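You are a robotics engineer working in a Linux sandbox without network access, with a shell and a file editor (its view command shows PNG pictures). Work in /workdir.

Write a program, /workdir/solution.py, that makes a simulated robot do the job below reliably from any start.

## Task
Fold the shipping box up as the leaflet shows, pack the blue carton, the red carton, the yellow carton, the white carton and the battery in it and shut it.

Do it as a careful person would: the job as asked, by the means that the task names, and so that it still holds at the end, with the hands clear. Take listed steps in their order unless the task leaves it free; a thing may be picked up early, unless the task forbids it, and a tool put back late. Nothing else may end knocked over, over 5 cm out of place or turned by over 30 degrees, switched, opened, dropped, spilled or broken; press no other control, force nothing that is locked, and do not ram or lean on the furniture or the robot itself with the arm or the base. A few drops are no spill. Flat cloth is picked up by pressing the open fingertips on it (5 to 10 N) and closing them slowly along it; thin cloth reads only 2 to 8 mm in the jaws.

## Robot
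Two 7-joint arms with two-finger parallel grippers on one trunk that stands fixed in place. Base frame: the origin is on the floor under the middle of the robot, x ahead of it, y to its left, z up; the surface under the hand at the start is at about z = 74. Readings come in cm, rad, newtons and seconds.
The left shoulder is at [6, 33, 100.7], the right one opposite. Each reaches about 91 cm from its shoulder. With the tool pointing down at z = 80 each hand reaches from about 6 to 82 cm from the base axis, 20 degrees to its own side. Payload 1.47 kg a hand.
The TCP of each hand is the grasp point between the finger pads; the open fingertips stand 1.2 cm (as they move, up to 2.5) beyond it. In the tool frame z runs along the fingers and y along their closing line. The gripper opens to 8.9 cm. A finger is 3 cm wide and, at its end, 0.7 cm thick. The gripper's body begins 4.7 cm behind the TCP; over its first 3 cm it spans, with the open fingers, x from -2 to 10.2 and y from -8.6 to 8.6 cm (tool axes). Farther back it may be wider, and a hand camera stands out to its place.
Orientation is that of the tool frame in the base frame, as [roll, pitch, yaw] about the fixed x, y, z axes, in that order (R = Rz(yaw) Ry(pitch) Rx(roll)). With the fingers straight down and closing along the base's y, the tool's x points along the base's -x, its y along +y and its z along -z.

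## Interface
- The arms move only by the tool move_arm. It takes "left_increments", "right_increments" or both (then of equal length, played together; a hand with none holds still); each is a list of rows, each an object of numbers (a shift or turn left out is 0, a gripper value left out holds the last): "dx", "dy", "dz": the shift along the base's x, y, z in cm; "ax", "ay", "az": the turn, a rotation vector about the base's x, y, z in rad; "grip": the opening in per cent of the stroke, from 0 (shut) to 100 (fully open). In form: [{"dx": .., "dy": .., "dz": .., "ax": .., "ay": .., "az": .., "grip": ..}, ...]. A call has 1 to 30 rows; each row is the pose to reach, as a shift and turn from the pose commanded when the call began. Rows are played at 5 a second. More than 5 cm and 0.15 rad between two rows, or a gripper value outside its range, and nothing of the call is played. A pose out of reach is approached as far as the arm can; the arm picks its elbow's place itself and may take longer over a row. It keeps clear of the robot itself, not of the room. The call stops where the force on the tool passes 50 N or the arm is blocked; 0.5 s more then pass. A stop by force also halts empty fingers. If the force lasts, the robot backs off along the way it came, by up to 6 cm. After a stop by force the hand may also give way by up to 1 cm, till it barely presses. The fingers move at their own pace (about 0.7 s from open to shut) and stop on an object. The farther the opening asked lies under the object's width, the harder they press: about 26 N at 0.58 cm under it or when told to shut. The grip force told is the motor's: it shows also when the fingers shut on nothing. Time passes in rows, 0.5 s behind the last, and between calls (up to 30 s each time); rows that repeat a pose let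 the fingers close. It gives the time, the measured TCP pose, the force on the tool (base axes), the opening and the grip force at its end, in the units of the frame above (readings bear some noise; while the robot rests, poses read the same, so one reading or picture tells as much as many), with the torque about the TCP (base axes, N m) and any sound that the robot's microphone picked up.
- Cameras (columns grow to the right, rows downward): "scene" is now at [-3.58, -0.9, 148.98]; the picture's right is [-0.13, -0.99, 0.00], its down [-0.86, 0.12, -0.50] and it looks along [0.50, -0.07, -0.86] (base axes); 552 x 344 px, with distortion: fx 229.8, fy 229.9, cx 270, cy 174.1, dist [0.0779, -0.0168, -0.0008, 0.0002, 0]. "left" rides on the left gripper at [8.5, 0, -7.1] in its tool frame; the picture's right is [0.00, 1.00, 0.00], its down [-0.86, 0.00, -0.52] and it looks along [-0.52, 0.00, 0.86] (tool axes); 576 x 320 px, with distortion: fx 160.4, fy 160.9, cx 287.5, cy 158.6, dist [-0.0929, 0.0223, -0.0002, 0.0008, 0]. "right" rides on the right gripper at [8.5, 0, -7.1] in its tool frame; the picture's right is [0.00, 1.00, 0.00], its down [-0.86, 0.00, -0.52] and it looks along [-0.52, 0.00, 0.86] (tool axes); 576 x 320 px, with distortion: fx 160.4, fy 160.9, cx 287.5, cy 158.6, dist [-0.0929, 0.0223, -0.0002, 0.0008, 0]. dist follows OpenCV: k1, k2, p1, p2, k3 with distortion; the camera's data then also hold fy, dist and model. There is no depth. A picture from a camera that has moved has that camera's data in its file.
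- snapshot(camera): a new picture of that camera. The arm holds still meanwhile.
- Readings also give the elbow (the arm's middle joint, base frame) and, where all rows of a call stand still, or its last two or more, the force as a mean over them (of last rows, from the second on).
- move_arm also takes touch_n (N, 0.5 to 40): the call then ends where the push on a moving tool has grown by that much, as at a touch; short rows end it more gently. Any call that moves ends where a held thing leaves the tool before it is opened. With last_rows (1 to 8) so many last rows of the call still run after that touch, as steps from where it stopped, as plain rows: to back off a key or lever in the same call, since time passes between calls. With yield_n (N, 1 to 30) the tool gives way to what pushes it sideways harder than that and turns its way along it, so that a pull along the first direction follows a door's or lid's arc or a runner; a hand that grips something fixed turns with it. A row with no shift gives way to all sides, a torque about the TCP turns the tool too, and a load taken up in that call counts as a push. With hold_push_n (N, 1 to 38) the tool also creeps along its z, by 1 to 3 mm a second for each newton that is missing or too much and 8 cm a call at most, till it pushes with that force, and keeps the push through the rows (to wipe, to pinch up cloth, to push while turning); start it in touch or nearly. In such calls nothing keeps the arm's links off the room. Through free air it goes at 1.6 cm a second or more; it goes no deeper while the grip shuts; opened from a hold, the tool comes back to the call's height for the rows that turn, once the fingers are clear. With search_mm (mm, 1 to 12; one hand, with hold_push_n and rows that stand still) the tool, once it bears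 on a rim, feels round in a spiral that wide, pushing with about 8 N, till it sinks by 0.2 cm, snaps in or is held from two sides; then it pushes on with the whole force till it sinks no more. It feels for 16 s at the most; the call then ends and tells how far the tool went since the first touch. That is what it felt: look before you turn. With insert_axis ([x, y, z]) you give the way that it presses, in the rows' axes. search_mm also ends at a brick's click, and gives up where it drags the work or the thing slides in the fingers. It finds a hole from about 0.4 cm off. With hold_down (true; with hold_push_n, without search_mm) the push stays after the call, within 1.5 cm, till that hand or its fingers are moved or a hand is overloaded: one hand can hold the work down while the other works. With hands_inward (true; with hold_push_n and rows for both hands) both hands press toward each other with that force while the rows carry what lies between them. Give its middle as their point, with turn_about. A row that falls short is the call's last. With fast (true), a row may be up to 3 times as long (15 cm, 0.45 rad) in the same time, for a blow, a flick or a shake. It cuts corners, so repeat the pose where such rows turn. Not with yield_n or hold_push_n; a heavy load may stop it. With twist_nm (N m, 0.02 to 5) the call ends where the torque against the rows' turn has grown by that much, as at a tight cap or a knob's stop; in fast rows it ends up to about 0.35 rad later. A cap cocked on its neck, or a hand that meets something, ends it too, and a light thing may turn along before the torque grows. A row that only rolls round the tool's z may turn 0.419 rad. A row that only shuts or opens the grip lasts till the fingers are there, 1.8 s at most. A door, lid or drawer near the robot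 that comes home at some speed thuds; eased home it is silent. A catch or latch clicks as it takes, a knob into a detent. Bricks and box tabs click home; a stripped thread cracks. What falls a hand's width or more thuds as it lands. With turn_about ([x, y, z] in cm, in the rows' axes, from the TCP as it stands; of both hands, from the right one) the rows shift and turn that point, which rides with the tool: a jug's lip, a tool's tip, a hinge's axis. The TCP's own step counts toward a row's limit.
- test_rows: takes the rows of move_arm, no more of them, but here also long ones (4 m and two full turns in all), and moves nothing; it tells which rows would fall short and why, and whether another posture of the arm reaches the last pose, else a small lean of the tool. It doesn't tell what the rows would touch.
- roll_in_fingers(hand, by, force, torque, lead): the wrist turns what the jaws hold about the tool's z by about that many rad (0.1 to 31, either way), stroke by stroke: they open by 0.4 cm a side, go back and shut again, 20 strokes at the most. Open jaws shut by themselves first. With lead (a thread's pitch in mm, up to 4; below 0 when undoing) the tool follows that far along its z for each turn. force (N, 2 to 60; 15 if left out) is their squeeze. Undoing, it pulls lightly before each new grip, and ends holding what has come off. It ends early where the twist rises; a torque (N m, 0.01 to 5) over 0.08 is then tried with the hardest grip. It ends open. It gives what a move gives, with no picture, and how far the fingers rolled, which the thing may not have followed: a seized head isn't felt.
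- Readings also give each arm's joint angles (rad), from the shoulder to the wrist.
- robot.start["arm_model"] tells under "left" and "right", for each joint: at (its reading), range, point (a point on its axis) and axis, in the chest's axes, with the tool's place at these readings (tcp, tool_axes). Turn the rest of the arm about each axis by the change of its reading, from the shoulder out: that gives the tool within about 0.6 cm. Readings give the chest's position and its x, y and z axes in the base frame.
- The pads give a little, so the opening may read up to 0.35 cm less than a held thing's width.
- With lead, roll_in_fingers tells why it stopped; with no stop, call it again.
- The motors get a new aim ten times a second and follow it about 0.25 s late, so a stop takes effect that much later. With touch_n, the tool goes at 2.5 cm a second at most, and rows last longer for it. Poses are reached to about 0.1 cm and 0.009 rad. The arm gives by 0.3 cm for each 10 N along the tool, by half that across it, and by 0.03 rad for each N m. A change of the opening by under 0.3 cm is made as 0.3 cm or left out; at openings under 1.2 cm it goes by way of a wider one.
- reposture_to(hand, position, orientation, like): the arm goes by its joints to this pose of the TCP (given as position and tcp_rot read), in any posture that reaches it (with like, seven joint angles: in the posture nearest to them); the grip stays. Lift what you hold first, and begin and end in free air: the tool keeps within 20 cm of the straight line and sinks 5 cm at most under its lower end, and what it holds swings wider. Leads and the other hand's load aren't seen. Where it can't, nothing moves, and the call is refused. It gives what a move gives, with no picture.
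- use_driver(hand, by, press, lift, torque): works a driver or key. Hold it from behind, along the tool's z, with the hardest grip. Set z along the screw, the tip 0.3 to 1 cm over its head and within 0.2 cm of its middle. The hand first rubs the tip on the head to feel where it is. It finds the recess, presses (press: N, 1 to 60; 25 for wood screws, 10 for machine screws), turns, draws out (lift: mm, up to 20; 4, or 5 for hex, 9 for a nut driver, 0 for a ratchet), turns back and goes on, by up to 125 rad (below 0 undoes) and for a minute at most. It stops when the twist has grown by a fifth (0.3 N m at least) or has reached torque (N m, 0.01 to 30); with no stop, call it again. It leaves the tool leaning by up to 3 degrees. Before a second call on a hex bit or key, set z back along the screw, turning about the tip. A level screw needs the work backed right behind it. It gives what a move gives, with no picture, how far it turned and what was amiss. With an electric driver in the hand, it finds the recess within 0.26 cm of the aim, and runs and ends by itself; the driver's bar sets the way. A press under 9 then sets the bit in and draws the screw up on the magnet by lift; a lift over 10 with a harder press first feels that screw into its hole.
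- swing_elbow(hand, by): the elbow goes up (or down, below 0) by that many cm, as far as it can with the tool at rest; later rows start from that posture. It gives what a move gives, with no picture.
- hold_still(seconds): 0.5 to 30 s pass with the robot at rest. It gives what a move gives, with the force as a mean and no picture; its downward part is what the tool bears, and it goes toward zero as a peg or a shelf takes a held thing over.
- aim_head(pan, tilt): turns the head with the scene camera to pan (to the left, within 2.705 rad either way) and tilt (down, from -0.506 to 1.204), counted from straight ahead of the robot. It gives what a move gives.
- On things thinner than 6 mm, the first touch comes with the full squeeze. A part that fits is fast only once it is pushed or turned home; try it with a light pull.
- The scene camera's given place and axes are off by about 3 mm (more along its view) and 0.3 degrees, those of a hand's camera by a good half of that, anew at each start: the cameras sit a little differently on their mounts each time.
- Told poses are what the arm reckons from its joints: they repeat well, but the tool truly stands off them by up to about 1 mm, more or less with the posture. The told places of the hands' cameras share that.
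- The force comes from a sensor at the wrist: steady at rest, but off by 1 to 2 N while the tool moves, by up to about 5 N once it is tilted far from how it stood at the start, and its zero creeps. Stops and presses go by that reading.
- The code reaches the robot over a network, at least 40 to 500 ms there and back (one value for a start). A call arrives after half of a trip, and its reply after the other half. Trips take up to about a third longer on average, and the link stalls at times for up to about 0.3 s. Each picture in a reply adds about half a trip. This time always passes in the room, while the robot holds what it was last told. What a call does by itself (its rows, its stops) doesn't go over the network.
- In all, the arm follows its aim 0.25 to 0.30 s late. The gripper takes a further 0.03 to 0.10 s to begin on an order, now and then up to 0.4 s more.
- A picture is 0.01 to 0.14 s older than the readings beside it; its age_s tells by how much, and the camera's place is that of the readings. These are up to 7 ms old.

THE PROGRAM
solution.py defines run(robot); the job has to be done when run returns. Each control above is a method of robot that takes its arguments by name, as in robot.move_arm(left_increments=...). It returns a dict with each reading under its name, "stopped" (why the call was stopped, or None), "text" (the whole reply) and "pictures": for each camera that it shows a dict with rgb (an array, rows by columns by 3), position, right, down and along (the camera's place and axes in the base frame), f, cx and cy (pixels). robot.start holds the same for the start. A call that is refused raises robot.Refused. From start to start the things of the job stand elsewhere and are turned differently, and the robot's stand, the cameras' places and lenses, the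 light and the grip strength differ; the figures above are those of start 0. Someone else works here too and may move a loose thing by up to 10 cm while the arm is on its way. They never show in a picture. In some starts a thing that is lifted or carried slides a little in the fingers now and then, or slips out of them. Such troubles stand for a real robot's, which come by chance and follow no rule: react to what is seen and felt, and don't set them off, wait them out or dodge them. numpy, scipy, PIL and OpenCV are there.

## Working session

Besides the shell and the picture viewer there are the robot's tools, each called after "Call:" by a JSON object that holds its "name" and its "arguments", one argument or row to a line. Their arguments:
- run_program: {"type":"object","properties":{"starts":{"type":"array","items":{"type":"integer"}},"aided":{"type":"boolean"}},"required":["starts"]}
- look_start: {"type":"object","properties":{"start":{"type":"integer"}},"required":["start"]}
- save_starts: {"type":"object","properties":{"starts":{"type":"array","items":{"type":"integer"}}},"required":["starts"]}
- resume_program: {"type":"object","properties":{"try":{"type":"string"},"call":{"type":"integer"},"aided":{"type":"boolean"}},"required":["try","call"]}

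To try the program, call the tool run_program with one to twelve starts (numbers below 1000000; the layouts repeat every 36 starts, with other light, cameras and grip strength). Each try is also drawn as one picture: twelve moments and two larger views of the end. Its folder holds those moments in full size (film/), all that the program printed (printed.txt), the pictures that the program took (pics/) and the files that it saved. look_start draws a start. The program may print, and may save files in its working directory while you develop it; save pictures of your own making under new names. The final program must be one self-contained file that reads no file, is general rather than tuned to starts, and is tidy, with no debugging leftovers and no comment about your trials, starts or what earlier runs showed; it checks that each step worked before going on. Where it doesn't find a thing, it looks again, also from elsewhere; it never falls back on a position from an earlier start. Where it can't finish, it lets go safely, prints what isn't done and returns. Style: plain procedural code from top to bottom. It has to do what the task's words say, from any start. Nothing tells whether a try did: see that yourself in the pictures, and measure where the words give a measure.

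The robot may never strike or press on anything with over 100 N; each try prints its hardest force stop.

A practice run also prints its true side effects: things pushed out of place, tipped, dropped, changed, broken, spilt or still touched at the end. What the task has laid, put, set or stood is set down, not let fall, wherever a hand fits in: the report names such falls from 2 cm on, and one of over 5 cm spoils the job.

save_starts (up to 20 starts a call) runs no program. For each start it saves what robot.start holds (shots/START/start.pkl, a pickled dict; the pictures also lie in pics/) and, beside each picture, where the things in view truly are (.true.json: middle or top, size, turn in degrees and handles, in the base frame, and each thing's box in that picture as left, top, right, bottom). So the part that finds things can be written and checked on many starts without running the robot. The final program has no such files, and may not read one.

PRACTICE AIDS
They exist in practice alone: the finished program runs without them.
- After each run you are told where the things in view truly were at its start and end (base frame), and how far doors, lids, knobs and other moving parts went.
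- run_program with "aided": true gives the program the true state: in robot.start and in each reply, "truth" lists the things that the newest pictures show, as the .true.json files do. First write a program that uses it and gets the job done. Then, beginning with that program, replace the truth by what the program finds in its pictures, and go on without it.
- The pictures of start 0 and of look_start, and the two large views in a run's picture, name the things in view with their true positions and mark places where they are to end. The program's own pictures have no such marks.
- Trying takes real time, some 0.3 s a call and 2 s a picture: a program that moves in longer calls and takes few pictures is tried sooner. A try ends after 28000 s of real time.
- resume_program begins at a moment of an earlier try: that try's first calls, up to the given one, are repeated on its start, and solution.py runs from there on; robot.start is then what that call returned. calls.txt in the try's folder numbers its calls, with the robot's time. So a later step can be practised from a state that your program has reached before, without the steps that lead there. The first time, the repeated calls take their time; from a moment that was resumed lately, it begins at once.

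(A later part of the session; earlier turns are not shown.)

```bash
cd /workdir; ls; ls src tools; wc -l src/*.py; cat tools/build.sh
```

```text
__pycache__
exp.py
lib0.py
lib1.py
lib2.py
pics
runs
shots
solution.py
src
start0
steps.py
tools
view
src:
a_motion.py
b_model.py
c_steps.py
v_vision.py
x_aided.py
x_dev.py
y_resume.py
z_try.py

tools:
build.sh
cam.py
dry.py
ds.py
ears.py
expo.py
fake.py
fake2.py
flap.py
front.py
inc.sh
kin.py
lastlook.py
lay.py
leaf.py
lifts.py
margins.py
mont.py
moves.py
p.sh
packed.py
parts.py
recheck.py
rect.py
replay.py
res.sh
room.py
showlook.py
sil.py
sub.py
summ.py
t.sh
v1.py
v2.py
v3.py
v4.py
   271 src/a_motion.py
   128 src/b_model.py
   854 src/c_steps.py
   437 src/v_vision.py
   146 src/x_aided.py
   123 src/x_dev.py
    27 src/y_resume.py
    32 src/z_try.py
  2018 total
#!/bin/bash
# build.sh dev|try|final [stop_at]
cd /workdir
MAIN="src/a_motion.py src/b_model.py src/v_vision.py src/c_steps.py"
if [ "$1" = dev ]; then (cat $MAIN; echo; echo "STOP_AT = '$2'"; cat src/x_dev.py) > solution.py; fi
if [ "$1" = try ]; then (cat $MAIN; echo; echo "STOP_AT = '$2'"; cat src/x_dev.py src/y_resume.py src/z_try.py) > solution.py; fi
if [ "$1" = final ]; then cat $MAIN | grep -v "^ *stage(what)$" > solution.py; fi
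python -m py_compile solution.py && wc -l solution.py
```

```bash
cd /workdir; cat src/a_motion.py src/b_model.py
```

```text
"""Folds the shipping box as its leaflet shows, packs four cartons and a battery in it and shuts it.

Lengths are in cm and angles in degrees.  Most places are given in the box frame: its origin lies on the table under
the middle of the box's floor, u points to the lid, v to the left and z up.  A hand is named by its side, LEFT (+1) or
RIGHT (-1).  A pose is a tuple of the TCP's position and rotation in the base frame and the opening of the jaws.
"""
import itertools
import re
from types import SimpleNamespace

import cv2
import numpy as np
from scipy import ndimage
from scipy.spatial.transform import Rotation

LEFT, RIGHT = 1, -1
HAND = {LEFT: "left", RIGHT: "right"}
U, V, Z = np.eye(3)
TABLE = 74.0
STROKE = 8.88
FINGERS_DOWN = np.diag([-1.0, 1.0, -1.0])
ELBOW_UP = [0.24, -0.36, 0.0, 2.3, 0.0, 1.2, 0.24]

# The things to pack: size, place in the box (u, v) and the direction of their long side there.
ITEMS = {
    "blue carton": ((8.8, 3.0, 2.1), (0.3, -5.4), 0),
    "red carton": ((8.8, 3.0, 2.1), (0.3, 5.4), 0),
    "yellow carton": ((5.8, 2.4, 1.8), (1.0, 0.0), 90),
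    "white carton": ((5.2, 2.7, 2.0), (-2.85, 0.0), 90),
    "battery": ((4.8, 2.6, 1.7), (4.85, 0.0), 90),
}

# What the robot knows at present: its last reply, the poses it has commanded, and where the things are.
S = SimpleNamespace()


class Snag(Exception):
    """A step went wrong in a way that a new look and another go may mend."""


class FellShort(Snag):
    """An arm did not get to its pose, though nothing stopped it."""


class Stuck(Exception):
    """The job cannot be finished."""


# ---------------------------------------------------------------- geometry

def sind(angle):
    return np.sin(np.radians(angle))


def cosd(angle):
    return np.cos(np.radians(angle))


def wrap(angle, period=360):
    return (angle + period / 2) % period - period / 2


def bearing(vector):
    return np.degrees(np.arctan2(vector[1], vector[0]))


def level(angle):
    """The level unit vector with this bearing."""
    return np.array([cosd(angle), sind(angle), 0.0])


def slope(angle):
    """The unit vector that rises from u by this angle."""
    return np.array([cosd(angle), 0.0, sind(angle)])


def turn(axis, angle):
    return cv2.Rodrigues(np.radians(angle) * np.asarray(axis, float))[0]


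def frame(x, y, yaw, tilt=0.0):
    """Origin and axes of a thing on the table.  A tilt tips the box over its front edge, or (below 0) the lid's crease."""
    flat = turn(Z, yaw)
    axes = flat @ turn(V, -tilt)
    return np.array([x, y, TABLE]) + (axes - flat) @ U * (7.3 if tilt > 0 else -12.0), axes


def to_base(points):
    origin, axes = frame(*S.box)
    return origin + np.asarray(points, float) @ axes.T


def to_box(points):
    origin, axes = frame(*S.box)
    return (np.asarray(points, float) - origin) @ axes


def lean(toward=0, tilt=0, camera=0):
    """Tool rotation: fingers down, the hand camera at that bearing, and the wrist tilted toward another."""
    return turn(level(toward + 90), tilt) @ turn(Z, camera + 180) @ FINGERS_DOWN


def fingertip(rotation, gap, finger=None):
    """From the TCP to the point between the fingertips, or to the tip of the pad that lies toward `finger`."""
    length = np.interp(gap, [0, 0.89, 2.22, 4.44, 6.66, STROKE], [2.45, 2.51, 2.53, 2.37, 1.96, 1.23])
    side = 0 if finger is None else np.sign(rotation[:, 1] @ finger)
    return rotation @ [0, side * gap / 2, length]


def tip(point, rotation, gap=0.0, finger=None):
    """The pose that puts the fingertips at a point, with point and rotation given in the box frame."""
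    return to_base(point - fingertip(rotation, gap, finger)), frame(*S.box)[1] @ rotation, gap


def with_gap(pose, gap):
    return pose[0], pose[1], gap


def shifted(pose, shift):
    return pose[0] + frame(*S.box)[1] @ shift, pose[1], pose[2]


def raised(s, height):
    """The hand's pose, moved straight up until the TCP is at least that high over the table."""
    position, rotation, gap = S.aim[s]
    return position + Z * max(0, TABLE + height - position[2]), rotation, gap


def shoulder(s):
    return np.array([6.0, 33.0 * s, 100.7])


def overreach(s, pose):
    """How far a pose lies beyond what the arm reaches with some bend left in its elbow."""
    arm = pose[0] - 27 * pose[1][:, 2] - shoulder(s)
    along = arm @ pose[1][:, 2]
    return np.hypot(along, np.sqrt(arm @ arm - along ** 2) - 7.6) - 62.5


# ---------------------------------------------------------------- readings and motion

def heed(reply):
    """Counts the clicks that a reply reports, and returns it."""
    S.clicks += sum(line.count("click") for line in reply["text"].splitlines() if line.startswith("heard"))
    return reply


def reading(s, name):
    return S.reply[f"{HAND[s]}_{name}"]


def measured(s):
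    return np.array(reading(s, "position"), float), Rotation.from_euler("xyz", reading(s, "tcp_rot")).as_matrix()


def tip_place(s, finger=None):
    position, rotation = measured(s)
    return to_box(position) + fingertip(frame(*S.box)[1].T @ rotation, reading(s, "finger_gap"), finger)


def force(s):
    """The force on the tool, in the box frame."""
    return np.array(reading(s, "force"), float) @ frame(*S.box)[1]


def resync(s):
    """Takes the commanded pose from the measured one, allowing for how the arm gives under its load."""
    position, rotation = measured(s)
    load = np.array(reading(s, "force"), float)
    S.aim[s] = position - 0.05 * load * (np.linalg.norm(load) > 3), rotation, S.aim[s][2]


def make_rows(paths, step):
    """Fills in the way points of one or both hands with poses near enough to each other to be rows."""
    paths = {s: path if isinstance(path, list) else [path] for s, path in paths.items()}
    rows = [{s: S.aim[s] for s in paths}]
    for i in range(max(len(path) for path in paths.values())):
        start, legs, count = rows[-1], {}, 1
        for s, path in paths.items():
            position, rotation, gap = path[min(i, len(path) - 1)]
            spin = Rotation.from_matrix(rotation @ start[s][1].T).as_rotvec()
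            legs[s] = position - start[s][0], spin, gap - start[s][2]
            count = max(count, np.linalg.norm(legs[s][0]) / step, np.linalg.norm(spin) / 0.14, abs(legs[s][2]) / 1.8)
        count = int(np.ceil(count))
        for part in np.arange(1, count + 1) / count:
            rows.append({s: (start[s][0] + part * shift, Rotation.from_rotvec(part * spin).as_matrix() @ start[s][1],
                             start[s][2] + part * opening) for s, (shift, spin, opening) in legs.items()})
    return rows[1:]


def increment(s, pose):
    spin = Rotation.from_matrix(pose[1] @ S.aim[s][1].T).as_rotvec()
    values = [*(pose[0] - S.aim[s][0]), *spin, np.clip(100 * pose[2] / STROKE, 0, 100)]
    return dict(zip(("dx", "dy", "dz", "ax", "ay", "az", "grip"), map(float, values)))


def play(paths, step=4.0, touch=None, carrying=False):
    """Moves one or both hands through their way points.  Returns whether a touch ended the move early."""
    rows = make_rows(paths, step)
    while rows:
        count = 1
        while count < min(30, len(rows)) and all(np.trace(rows[count][s][1] @ S.aim[s][1].T) > -0.8 for s in paths):
            count += 1
        call = {f"{HAND[s]}_increments": [increment(s, row[s]) for row in rows[:count]] for s in paths}
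        if touch:
            call["touch_n"] = touch
        S.reply = heed(S.robot.move_arm(**call))
        stop = S.reply["stopped"]
        in_row = re.search(r"stopped in row (\d+)", S.reply["text"])
        if stop and in_row:
            count = max(1, min(count, int(in_row.group(1))))
        S.aim.update(rows[count - 1])
        rows = rows[count:]
        short = [s for s in paths
                 if np.linalg.norm(measured(s)[0] - S.aim[s][0]) > 0.8 + 0.1 * np.linalg.norm(force(s))]
        if not stop and not short:
            continue
        last = dict(S.aim)
        for s in HAND if stop else short:
            resync(s)
        if not stop:
            raise FellShort("an arm fell short of its pose")
        if "left the tool" in stop and not carrying:
            # Card that slides off a finger is reported like a lost load: both hands take up their poses again.
            play(last, step)
        elif touch and "as was asked" in stop:
            return True
        else:
            raise Snag(stop)
    return False


def wait(seconds):
    S.reply = heed(S.robot.hold_still(seconds=seconds))


def set_posture(s, pose, like=ELBOW_UP):
    """Goes to a pose in free air by the joints, with the elbow up and the wrist unwound."""
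    angles = Rotation.from_matrix(pose[1]).as_euler("xyz")
    try:
        S.reply = S.robot.reposture_to(hand=HAND[s], position=pose[0].tolist(), orientation=angles.tolist(), like=like)
    except S.robot.Refused:
        play({s: with_gap(pose, S.aim[s][2])})
    resync(s)


def watch_pose(point, camera, height, tilt=20):
    """Fingertips that high over a point of the table (base frame), the camera looking down at that bearing from them."""
    rotation = lean(camera + 180, tilt, camera)
    return np.array([point[0], point[1], TABLE + height]) - fingertip(rotation, 0), rotation, 0.0


def park_pose(s):
    return watch_pose((S.box[0] + 1, S.box[1] + 21 * s), 0, 17)


def free_hands():
    return [s for s in HAND if not S.holder or s != S.holder[0]]


def park(*hands):
    """Takes hands up and beside the box, where their cameras see it and they are out of each other's way."""
    try:
        play({s: [raised(s, 13), with_gap(park_pose(s), S.aim[s][2]), park_pose(s)] for s in hands})
    except FellShort:
        play({s: with_gap(S.aim[s], 0) for s in hands})
    for s in hands:
        resync(s)
        wound = max(abs(reading(s, "joint angles")[k]) for k in (2, 4)) > 0.7
        if wound or np.linalg.norm(S.aim[s][0] - park_pose(s)[0]) > 1:
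            set_posture(s, park_pose(s))

# ---------------------------------------------------------------- the box as panels and creases

def make_panels():
    """Each panel's parent, a point on its crease, the bearing in which it leaves the crease, and its outline."""
    def both_halves(half):
        return half + [(u, -v) for u, v in reversed(half)]

    panels = {
        "floor": (None, (0, 0), 0, both_halves([(-7.15, 9.15), (7.15, 9.15)])),
        "front wall": ("floor", (-7.15, 0), 180, both_halves([(-11.97, 9.2), (-7.15, 9.2)])),
        "wall top": ("front wall", (-11.97, 0), 180, both_halves([(-12.66, 9.0), (-11.97, 9.0)])),
        "inner wall": ("wall top", (-12.66, 0), 180, both_halves([(-17.42, 8.6), (-12.66, 8.9)])),
        "back wall": ("floor", (7.15, 0), 0, both_halves([(7.15, 9.2), (11.95, 9.2)])),
        "lid": ("back wall", (11.95, 0), 0, both_halves([(11.95, 8.8), (25.25, 8.8)])),
        "lid flap": ("lid", (25.25, 0), 0, both_halves([(25.25, 8.2), (29.5, 7.2)])),
    }
    for s, side in HAND.items():
        for name, parent, crease, out, outline in (
                ("side", "floor", (0, 9.15), 90, [(-6.9, 9.15), (-6.9, 14.0), (6.9, 14.0), (6.9, 9.15)]),
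                ("front ear", f"{side} side", (-6.82, 0), 180,
                 [(-12.85, 9.35), (-12.85, 12.9), (-10.8, 13.8), (-6.82, 13.85), (-6.82, 9.35)]),
                ("back ear", f"{side} side", (6.82, 0), 0,
                 [(6.82, 9.35), (6.82, 13.85), (10.5, 13.85), (12.45, 12.9), (12.45, 9.35)]),
                ("lid wing", "lid", (0, 8.76), 90,
                 [(12.6, 8.76), (13.1, 10.2), (14.5, 11.4), (17.2, 12.8), (23.2, 12.8), (24.7, 8.76)])):
            panels[f"{side} {name}"] = parent, (crease[0], crease[1] * s), out * s, [(u, v * s) for u, v in outline][::s]
    return panels


PANELS = make_panels()
FRONT = "front wall", "wall top", "inner wall", "left side", "right side", "left front ear", "right front ear"
HALF_CARD = 0.15
CORNERS = {name: np.array([(u, v, z) for u, v in outline for z in (-HALF_CARD, HALF_CARD)])
           for name, (*_, outline) in PANELS.items()}


def panel_frames(place, fold):
    """For each panel the shift and rotation that take its points on the flat blank to the base frame."""
    origin, axes = frame(*place)
    frames = {None: (origin + HALF_CARD * axes[:, 2], axes)}
    for name, (parent, crease, out, _) in PANELS.items():
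        shift, rotation = frames[parent]
        bend, pivot = turn(level(out - 90), fold[name]), np.array([*crease, 0])
        frames[name] = shift + rotation @ (pivot - bend @ pivot), rotation @ bend
    return frames


def panel_grid(name, pitch):
    """Points spread over a panel of the flat blank."""
    outline = np.array(PANELS[name][3], np.float32)
    low, high = outline.min(0) + 0.05, outline.max(0) - 0.05
    us, vs = (np.linspace(a, b, int((b - a) / pitch) + 2) for a, b in zip(low, high))
    return np.array([(u, v, 0) for u in us for v in vs if cv2.pointPolygonTest(outline, (u, v), False) >= 0])


GRIDS = {name: panel_grid(name, 0.7) for name in PANELS}


def box_points():
    frames = panel_frames(S.box, S.fold)
    return np.vstack([frames[name][0] + grid @ frames[name][1].T for name, grid in GRIDS.items()])


def ground(x, y):
    """The height of what an item at this place lies on."""
    u, v, _ = to_box((x, y, TABLE))
    return 2 * HALF_CARD if abs(u) < 7 and abs(v) < 9 else 0.0


def in_box(name):
    return name in S.items and ground(*S.items[name][:2]) > 0


def note_box(place):
    """Notes a new place (x, y, yaw, tilt) of the box, which has taken its contents along."""
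    packed = {name: (to_box((*item[:2], TABLE)), item[2] - S.box[2]) for name, item in S.items.items() if in_box(name)}
    S.box = tuple(place)
    for name, (point, skew) in packed.items():
        S.items[name] = (*to_base(point)[:2], place[2] + skew, S.items[name][3])


# ---------------------------------------------------------------- what stands in the way

CELL, CELLS = 0.5, 121


def map_cells(centre):
    steps = (np.arange(CELLS) - CELLS // 2) * CELL
    return np.stack(np.meshgrid(centre[0] + steps, centre[1] + steps, indexing="ij"), -1)


def cell_of(centre, points):
    return tuple(np.clip(np.round((points[:, :2] - centre) / CELL).astype(int) + CELLS // 2, 0, CELLS - 1).T)


def footprint(cells, name, margin):
    x, y, yaw, size = S.items[name]
    local = np.abs((cells - (x, y)) @ turn(Z, yaw)[:2, :2])
    return (local < np.array(size[:2]) / 2 + margin).all(-1)


def height_map(name):
    """How high things stand round an item, which is itself left out."""
    centre = np.array(S.items[name][:2])
    cells = map_cells(centre)
    heights = clutter_heights(cells)
    for other in S.items:
        heights[footprint(cells, other, 1.3)] = 0
    for other in set(S.items) - {name}:
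        heights[footprint(cells, other, 0)] = S.items[other][3][2] + ground(*S.items[other][:2])
    card = box_points()
    card = card[card[:, 2] > TABLE + 1]
    np.maximum.at(heights, cell_of(centre, card), card[:, 2] - TABLE)
    return centre, heights, ndimage.maximum_filter(heights, 3), ndimage.maximum_filter(heights, 7)


def collisions(heights, points):
    """A measure of how many of the points are in or near something."""
    cells, z = cell_of(heights[0], points), points[:, 2] - TABLE
    inside, near = (z < heights[2][cells]).sum(), ((z < heights[3][cells] + 1) & (heights[3][cells] > 0)).sum()
    return np.sqrt(inside) + 0.1 * np.sqrt(near) + (z < 0.1).sum()


def elbow_room(heights, point):
    """The distance from a point to the nearest thing."""
    taken = map_cells(heights[0])[heights[1] > 0]
    return np.linalg.norm(taken - point[:2], axis=1).min() if len(taken) else np.inf
```

```bash
cd /workdir; cat src/v_vision.py
```

```text
# ---------------------------------------------------------------- pictures as maps of the table

PITCH, PLANE = 0.25, TABLE + 1
MAP_X, MAP_Y = np.meshgrid(np.arange(10, 110, PITCH), np.arange(-70, 70, PITCH))
MAP_CORNER, WHOLE_MAP = np.array([MAP_X[0, 0], MAP_Y[0, 0]]), np.s_[0:, 0:]


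def picture_axes(picture):
    return np.array([picture["right"], picture["down"], picture["along"]], float)


def pixels(picture, points):
    """Where points of the base frame show in a picture; those out of its sight get a place outside it."""
    x, y, depth = np.moveaxis((points - picture["position"]) @ picture_axes(picture).T, -1, 0)
    depth = np.maximum(depth, 0.05 + np.hypot(x, y) / 3)
    x, y = x / depth, y / depth
    k1, k2, p1, p2, k3 = picture["dist"]
    r2 = x * x + y * y
    gain = 1 + r2 * (k1 + r2 * (k2 + r2 * k3))
    gain = np.where(r2 < (picture["cx"] ** 2 + picture["cy"] ** 2) * 1.3 / picture["f"] ** 2, gain, 2)
    return np.stack([picture["cx"] + picture["f"] * (x * gain + 2 * p1 * x * y + p2 * (r2 + 2 * x * x)),
                     picture["cy"] + picture["fy"] * (y * gain + 2 * p2 * x * y + p1 * (r2 + 2 * y * y))], -1)


def own_gripper(picture, s):
    """The part of a hand camera's picture that its own fingers and gripper fill."""
    hidden = np.zeros(picture["rgb"].shape[:2], np.uint8)
    hidden[int(picture["cy"] + 0.58 * picture["fy"]):] = 1
    position, rotation = measured(s)
    gap = reading(s, "finger_gap")
    end = position + fingertip(rotation, gap)
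    for side in (-1, 1):
        for rings in (((-0.2, 1.2), (3.6, 1.7)), ((3.0, 1.7), (4.5, 3.2), (7, 5.0))):
            corners = [(x, side * (gap / 2 + out), -back) for back, thick in rings
                       for out in (-0.25, thick) for x in (-1.7, 1.7)]
            cv2.fillConvexPoly(hidden, cv2.convexHull(np.int32(pixels(picture, end + corners @ rotation.T))), 1)
    return hidden


def arm_cover(picture, s):
    """The part of a picture that an arm and its hand may fill."""
    covered = np.zeros(picture["rgb"].shape[:2], np.uint8)
    position, rotation = measured(s)
    joints = shoulder(s), np.array(reading(s, "elbow")), position - 27 * rotation[:, 2], position - 15 * rotation[:, 2]
    balls = [(point, 1.8) for point in hand_points((position, rotation, reading(s, "finger_gap")))]
    balls += [(point, radius) for a, b, radius in zip(joints, joints[1:], (10, 9, 6)) for point in np.linspace(a, b, 12)]
    for point, radius in balls:
        depth = (point - picture["position"]) @ picture["along"]
        if depth > radius:
            centre = np.int32(pixels(picture, point))
            cv2.circle(covered, centre.tolist(), int(radius * picture["f"] / depth), 1, -1)
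    return covered


def mat_colour(chroma):
    """The colour of the green mat, which is the greenest thing that takes up much of the picture."""
    greenness = -chroma @ [2, 1]
    colour = np.median(chroma[greenness > np.percentile(greenness, 90)], axis=0)
    for _ in range(3):
        colour = np.median(chroma[np.linalg.norm(chroma - colour, axis=1) < 0.08], axis=0)
    return colour


def unclipped(rgb):
    """A picture whose red, where it is burnt out, is made good from how far the blue falls short of the green."""
    red, green, blue = cv2.split(rgb.astype(np.float32))
    guess = green * np.minimum(green / (blue + 1), 1.7) ** 0.6
    return cv2.merge([np.where(red > 245, np.maximum(red, guess), red), green, blue])


def mount_error(axes, error):
    """A camera's shift and rotation in the base frame, from shifts along and turns about its own axes."""
    return error[:3] @ axes, turn(error[3:] @ axes, 1)


def make_view(camera, picture):
    """Throws a picture on to the table and sorts its colours, which are measured against those of the mat."""
    shift, rotation = mount_error(picture_axes(picture), S.mount[camera])
    picture = {**picture, "position": picture["position"] + shift,
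               **dict(zip(("right", "down", "along"), picture_axes(picture) @ rotation.T))}
    rgb = cv2.GaussianBlur(unclipped(picture["rgb"]), (0, 0), 0.7)
    where = np.float32(pixels(picture, np.dstack([MAP_X, MAP_Y, np.full_like(MAP_X, PLANE)])))
    on_table, open_view = MAP_X > S.table_front + 1.2, np.ones(MAP_X.shape, bool)
    for s in HAND:
        if camera == HAND[s]:
            rgb[own_gripper(picture, s) > 0] = np.nan
        else:
            open_view &= cv2.remap(arm_cover(picture, s), where, None, cv2.INTER_NEAREST) == 0
    log = np.log(cv2.remap(rgb, where, None, cv2.INTER_LINEAR, borderValue=[np.nan] * 3) + 3)
    seen, chroma = np.isfinite(log[..., 1]), log[..., [0, 2]] - log[..., [1]]
    if camera not in S.mat_colour:
        S.mat_colour[camera] = mat_colour(chroma[seen])
    red, blue = np.moveaxis(chroma - S.mat_colour[camera], -1, 0)
    # Tan runs from 0 on the mat to 1 on the card, and tint is what lies off that line.
    tan, tint = 2.52 * red - 1.43 * blue, 0.49 * red + 0.87 * blue
    on_line = np.abs(tint + 0.05 * np.maximum(tan - 1, 0)) < 0.085
    neutral = (np.hypot(red - 0.15, blue - 0.11) < 0.115) & open_view & on_table
    card = on_line & (tan > 0.58) & (tan < 2.1)
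    mat, grey = on_line & (np.abs(tan) < 0.58), neutral & (MAP_Y < S.mat_edge + 1)
    light = log[..., 1] - np.median(log[mat | grey, 1]) if (mat | grey).any() else log[..., 1]
    # A black thing adds little colour to the pixels along its edge, which are told by their darkness instead.
    neutral |= mat & (light < -0.3) & ndimage.binary_dilation(neutral & ~grey & (light < -0.4), iterations=2)
    table = mat & ~neutral & (light > -0.9) | grey & (np.abs(light + 0.1) < 0.5)
    masks = {
        "mat": mat & table,
        "table": table,
        "off table": seen & open_view & ~on_table & ~card,
        "card": card & (light > -1.4) & on_table,
        "neutral": neutral & ~table,
        "blue carton": (red < 0) & (blue > 0.3),
        "red carton": (red > 0.55) & (blue > -0.14),
        "yellow carton": (blue < -0.55) & (red < 0.7) & (tint < -0.25) & (light > -1.1),
        "white carton": neutral & ~table & (light > 0.2),
        "battery": neutral & ~table & (light < 0.2),
    }
    eye = np.array(picture["position"], float)
    return SimpleNamespace(camera=camera, eye=eye, axes=picture_axes(picture), seen=seen, light=light, masks=masks,
                           weight=(picture["f"] / (eye[2] - TABLE) / 5.5) ** 2)


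def map_places(view, points):
    """The columns and rows of a view's map at which points show."""
    rise = np.maximum(view.eye[2] - points[..., 2:], 1)
    return (view.eye[:2] + (points[..., :2] - view.eye[:2]) * (view.eye[2] - PLANE) / rise - MAP_CORNER) / PITCH


def window(centre, reach):
    """The rows and columns of the maps that lie round a place."""
    low, high = ((np.array(centre[:2]) + way - MAP_CORNER) / PITCH for way in (-reach, reach))
    return tuple(slice(int(np.clip(low[k], 0, size - 8)), int(np.clip(high[k], 8, size)))
                 for k, size in zip((1, 0), MAP_X.shape))


def draw(view, solids, cut, fineness=1):
    """A window of a view's map that tells by number which convex solid shows where.  Solids are given by corners."""
    image = np.zeros(np.multiply(MAP_X[cut].shape, fineness), np.uint8)
    for number, corners in enumerate(solids, 1):
        places = (map_places(view, corners) - (cut[1].start, cut[0].start) + 0.5) * fineness - 0.5
        cv2.fillConvexPoly(image, cv2.convexHull(np.int32(places * 16)), number, shift=4)
    return image


def silhouette(view, solids, cut):
    """How much of each cell of a window the solids cover."""
    covered = np.minimum(draw(view, solids, cut, 3), 1) * np.uint8(9)
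    return cv2.resize(covered, MAP_X[cut].shape[::-1], interpolation=cv2.INTER_AREA).astype(np.float32) / 9


def evidence(view, thing, cut=WHOLE_MAP):
    """A map that is 1 where a view shows the thing's colour, -1 where it shows bare ground, and 0 elsewhere."""
    floor, rim = (draw(view, [to_base([(u, v, z) for u in us for v in (-half, half)])], cut) > 0
                  for us, half, z in (((-8, 8), 10, 1), ((-6.2, 6.6), 8.8, 5)))
    bare = view.masks["table"][cut] | view.masks["card"][cut] & floor & rim
    return np.float32(np.where(view.masks[thing][cut], 1, -1.0 * bare))


def align(views, thing, solids_of, start, spread, cut):
    """Adjusts the figures that place a thing, each within about its spread, until its silhouettes fit the views."""
    start, spread = np.array(start, float), np.array(spread, float)
    figures, shown = start.copy(), [evidence(view, thing, cut) for view in views]
    for blur in (1.2, 0.8, 0.5, 0.3, 0.3, 0.2, 0.2):
        nudges = np.diag(np.maximum(spread * blur / 3, np.minimum(spread, 0.1)))
        matrix, vector = np.diag(spread ** -2.0), (start - figures) / spread ** 2
        for view, seen in zip(views, shown):
            def cover(nudge):
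                return silhouette(view, solids_of(figures + nudge, view), cut)

            def smooth(image):
                return cv2.GaussianBlur(image * np.abs(seen), (0, 0), blur / PITCH).ravel()

            slopes = np.array([smooth(cover(nudge) - cover(-nudge)) / (2 * nudge.sum()) for nudge in nudges])
            gain = 4 * view.weight * blur
            matrix += gain * slopes @ slopes.T
            vector += gain * slopes @ smooth((seen + 1) / 2 - cover(0))
        figures += np.linalg.solve(matrix, vector)
    return figures


def halo(cover):
    """The cells that lie just outside a silhouette."""
    distance = ndimage.distance_transform_edt(cover < 0.5) * PITCH
    return (distance > 0.5) & (distance < 1.6)


def search(views, thing, solids_at, centre, size, yaws, count=1):
    """The likeliest places (x, y, yaw) of a thing, found by sliding its silhouettes at a centre over the maps."""
    cut = window(centre, size)
    anchor = np.round((np.array(centre[:2]) - MAP_CORNER) / PITCH).astype(int) - (cut[1].start, cut[0].start)
    shown, scores = [min(view.weight, 1) ** 0.5 * evidence(view, thing) for view in views], []
    for yaw in yaws:
        covers = [silhouette(view, solids_at(*centre[:2], yaw), cut) for view in views]
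        patterns = [cover / cover.sum() - halo(cover) / halo(cover).sum() / 2 for cover in covers]
        scores.append(sum(cv2.filter2D(seen, -1, pattern, anchor=tuple(anchor), borderType=cv2.BORDER_CONSTANT)
                          for seen, pattern in zip(shown, patterns)))
    best, places = np.max(scores, axis=0), []
    for _ in range(count):
        cell = np.unravel_index(best.argmax(), best.shape)
        places.append((MAP_X[cell], MAP_Y[cell], yaws[np.argmax([score[cell] for score in scores])]))
        best[np.hypot(MAP_X - MAP_X[cell], MAP_Y - MAP_Y[cell]) < 5] = -np.inf
    return places


def shares(view, thing, solids, cut):
    """The shares of a silhouette that show the thing and bare ground, and the same of the cells just outside it."""
    cover, seen = silhouette(view, solids, cut), evidence(view, thing, cut)
    return [(seen[cells] == value).sum() / max(1, cells.sum()) for cells in (cover > 0.5, halo(cover)) for value in (1, -1)]


# ---------------------------------------------------------------- looking

LEVELS = np.arange(1, 24)


def look(*cameras):
    """Views from new pictures.  The space through which they show the table is noted as free."""
    views = [make_view(camera, heed(S.robot.snapshot(camera=camera))["pictures"][camera]) for camera in cameras]
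    for view in views:
        bare = ndimage.grey_erosion(ndimage.grey_closing(np.uint8(view.masks["table"]), 4), 3)
        for free, height in zip(S.free, LEVELS[LEVELS < view.eye[2] - TABLE - 3]):
            places = map_places(view, np.dstack([MAP_X, MAP_Y, np.full_like(MAP_X, TABLE + height)]))
            free |= cv2.remap(bare, np.float32(places), None, cv2.INTER_NEAREST) > 0
    return views


def clutter_heights(cells):
    """How high anything may stand at these places, for all that the pictures so far have shown."""
    heights = np.cumprod(~S.free, axis=0).sum(0) * (MAP_X > S.table_front + 2)
    heights = np.float32(np.where(heights > 0, heights + 0.5, 0))
    return cv2.remap(heights, np.float32((cells - MAP_CORNER) / PITCH), None, cv2.INTER_NEAREST)


def box_solids(place, fold):
    frames = panel_frames((*place[:3], 0), fold)
    return [frames[name][0] + corners @ frames[name][1].T for name, corners in CORNERS.items()]


def box_window():
    return window(to_base((7, 0, 0)), 32)


def likeness(views, fold):
    """How well a folding of the box explains the views: by its outline, and by the light and dark of its panels."""
    solids, cut, total = sorted(box_solids(S.box, fold), key=lambda corners: corners[:, 2].mean()), box_window(), 0
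    for view in views:
        panels, card = draw(view, solids, cut), view.masks["card"][cut]
        bare, white = view.masks["table"][cut] | view.masks["off table"][cut], view.masks["white carton"][cut]
        # White tells most against a panel, since a leaflet behind the box has drawings in the colour of the card.
        outline = (1 * card - bare - 3 * white)[panels > 0].sum()
        sums, counts = np.bincount(panels[card], view.light[cut][card]), np.bincount(panels[card])
        total += view.weight * PITCH ** 2 * (outline + 4 * (sums ** 2 / np.maximum(counts, 1)).sum())
    return total


def locked():
    """The panels that are held fast once both tabs of the front wall have clicked home."""
    return FRONT if S.clicks >= 2 else ()


def flap_fits(fold):
    """Whether the lid's flap lies on one side of the front wall or above it, rather than through it."""
    shift, rotation = panel_frames((0, 0, 0), fold)["lid flap"]
    u, _, z = (shift + GRIDS["lid flap"] @ rotation.T).T
    return not ((np.abs(u + 7.1) < 0.4) & (z < TABLE + 5.2)).any()


def read_creases(views, creases):
    """Finds the angles of these creases.  Where the views leave one open, it stays as it was expected."""
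    expected = np.array([S.fold[name] for name in creases])

    def merit(angles):
        fold = {**S.fold, **dict(zip(creases, angles))}
        return likeness(views, fold) - min(3, abs(angles - expected).sum() / 5) if flap_fits(fold) else -np.inf

    limits = {"wall top": 0, "left side": 80, "right side": 80, "lid flap": 120}
    choices = [(0, 20, 40, 96) if "ear" in name else range(0, limits.get(name, 100) + 1, 10) for name in creases]
    best = max([expected, *map(np.array, itertools.product(*choices))], key=merit)
    best = max((best + step for step in itertools.product((0, -3, 3, -6, 6), repeat=len(creases))), key=merit)
    S.fold.update(zip(creases, np.maximum(best, 0)))


def fit_box(views):
    """Refines the box's place, with the angles of the panels that stand free.  Returns whether it fits the views."""
    free = [name for name, angle in S.fold.items() if angle > 12 and name not in locked() and "ear" not in name]

    def solids_of(figures, _=None):
        return box_solids(figures, {**S.fold, **dict(zip(free, figures[3:]))})

    start = [*S.box[:3], *[S.fold[name] for name in free]]
    figures = align(views, "card", solids_of, start, [1, 1, 2] + [3] * len(free), box_window())
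    S.box = (*figures[:3], 0.0)
    S.fold.update(zip(free, figures[3:]))
    card, table, card_beside, _ = np.average([shares(view, "card", solids_of(figures), box_window()) for view in views],
                                             axis=0, weights=[view.weight for view in views])
    return card > 0.2 and table < 0.07 * card and card_beside < 0.12


def find_box(views, yaws):
    """Searches the views for the box, wherever it has got to."""
    for _ in range(2):
        S.box = (*search(views, "card", lambda *place: box_solids(place, S.fold), S.box, 40, yaws)[0], 0.0)
        yaws = S.box[2] + np.arange(-6, 7, 3)


def look_at_box(*creases):
    """Finds out where the box and the items are now, and how far these groups of creases are bent."""
    views = look("scene", *[HAND[s] for s in free_hands()])
    place, fold = S.box, {**S.fold, **dict.fromkeys(locked(), 90)}
    for lost in (False, True):
        S.box, S.fold = place, dict(fold)
        if lost:
            find_box(views, place[2] + np.arange(-40, 41, 8))
        for group in creases:
            if group[0] not in locked():
                read_creases(views, group)
        if fit_box(views):
            break
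    else:
        S.box, S.fold = place, fold
        raise Snag("the box does not look as it should")
    found, S.box = S.box, place
    note_box(found)
    for name in ITEMS:
        if not in_box(name):
            track_item(views, name)


def item_solids(name, x, y, yaw, heights=(0, 1)):
    size = ITEMS[name][0]
    corners = np.array(list(itertools.product((-0.5, 0.5), (-0.5, 0.5), heights))) * size
    return [corners @ turn(Z, yaw).T + (x, y, TABLE + ground(x, y))]


def fit_item(views, name, place, anew=False):
    """Refines a guess at an item's place, and notes it if the views bear it out."""
    # Shade and gloss blur the line between white and black, which counts only when the item is found anew.
    cut, colour = window(place, 10), "neutral" if name in ("white carton", "battery") else name
    place = align(views, colour, lambda figures, _: item_solids(name, *figures), place[:3], [1.5, 1.5, 15], cut)
    solids = item_solids(name, *place)
    item, bare, item_beside, bare_beside = np.transpose([shares(view, colour, solids, cut) for view in views])
    plain = (item > 0.45) & (item_beside < 0.15) & (bare_beside > 0.4)
    if anew:
        plain &= [shares(view, name, solids, cut)[0] > 0.35 for view in views]
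        plain &= all(np.hypot(*(place[:2] - other[:2])) > 2 for other in S.items.values())
    if not plain.any() or bare.max() > 0.6:
        return False
    S.items[name] = (*place, ITEMS[name][0])
    return True


def track_item(views, name):
    """Returns whether the views show an item.  One that is merely hidden is taken to lie where it lay."""
    if name in S.items:
        place = S.items[name][:3]
        if fit_item(views, name, place):
            return True
        if max(shares(view, name, item_solids(name, *place), window(place, 10))[1] for view in views) < 0.7:
            return False
        del S.items[name]
    guesses = search(views, name, lambda *place: item_solids(name, *place, (0.5,)), S.box, 8, np.arange(0, 180, 15), 3)
    return any(fit_item(views, name, guess, anew=True) for guess in guesses)


def look_at_item(s, name):
    """A close look at an item and at its neighbours.  Returns whether it has been seen."""
    views, place = look(HAND[s]), S.items[name][:2]
    near = [other for other, item in S.items.items() if np.hypot(*np.subtract(item[:2], place)) < 9]
    return name in [other for other in near if track_item(views, other)]


def watch(s, point, height=15):
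    """Takes a hand from beside the box to where its camera sees a point of the table."""
    away = (point - shoulder(s)) * [1, 1, 0]
    camera, distance = bearing(away), np.linalg.norm(away)
    tilt = np.interp(distance, [32, 44], [0, 20])
    pose = watch_pose(shoulder(s) + level(camera) * np.clip(distance - tilt / 4, 28, 68), camera, height, tilt)
    play({s: [shifted(park_pose(s), 5 * Z), shifted(pose, (20 - height) * Z), pose]})


def find_items():
    """Looks over the table from more and more places until every item has been seen."""
    for ahead, aside in ((20, 22), (5, 30), (-6, 22), (28, 30), (0, 5)):
        for s in HAND:
            if len(S.items) < len(ITEMS):
                watch(s, np.array([min(S.box[0] + ahead, 74), S.box[1] + aside * s, TABLE]), 17)
                views = look("scene", HAND[s])
                for name in ITEMS:
                    track_item(views, name)
                play({s: shifted(S.aim[s], 3 * Z)})
                park(s)


def find_table(view):
    """Notes the table's front edge and the right edge of the mat, beyond which the table is grey."""
    mat = ndimage.binary_opening(view.masks["mat"], np.ones((12, 12)))
    if not mat.any():
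        raise Snag("the table is not in sight")
    stretch = (view.eye[2] - TABLE) / (view.eye[2] - PLANE)
    S.table_front, S.mat_edge = view.eye[:2] + stretch * ([MAP_X[mat].min(), MAP_Y[mat].min()] - view.eye[:2])


def calibrate(views):
    """Finds how the cameras truly sit on their mounts, from views of the flat blank at two turns of each wrist."""
    cameras = list(S.mount)

    def solids_of(figures, view):
        shift, rotation = mount_error(view.axes, figures[3:].reshape(-1, 6)[cameras.index(view.camera)])
        return [view.eye + (corners - view.eye - shift) @ rotation for corners in box_solids(figures, S.fold)]

    spread = np.ravel([np.array([1, 1, 1.7, 1, 1, 1]) * (0.3 if camera == "scene" else 0.17) for camera in cameras])
    figures = align(views, "card", solids_of, [*S.box[:3], *0 * spread], [1, 1, 2, *spread], box_window())
    if max(shares(view, "card", solids_of(figures, view), box_window())[1] for view in views) > 0.04:
        raise Snag("the blank has moved between the views")
    S.box, S.mount = (*figures[:3], 0.0), dict(zip(cameras, figures[3:].reshape(-1, 6)))


def survey():
    """Finds the table and the flat blank, calibrates the cameras on the blank, and finds the items."""
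    S.mount = {camera: np.zeros(6) for camera in S.mount}
    pictures = {camera: S.robot.snapshot(camera=camera)["pictures"][camera] for camera in S.mount}
    find_table(make_view("scene", pictures["scene"]))
    find_box([make_view(*picture) for picture in pictures.items()], np.arange(-64, 65, 8))
    play({s: with_gap(S.aim[s], 0) for s in HAND})
    for s in HAND:
        set_posture(s, park_pose(s))
    views = look(*S.mount)
    if not fit_box(views):
        raise Snag("the blank has not been found")
    for s in HAND:
        play({s: watch_pose(to_base((4, 0, 0)) + 8 * s * V, -90 * s, 17)})
        views += look(HAND[s])
        park(s)
    calibrate(views)
    S.blank = np.array(S.box)
    S.free[:, draw(SimpleNamespace(eye=1e4 * Z), box_solids(S.box, S.fold), WHOLE_MAP) > 0] = True
    look_at_box()
    find_items()
```

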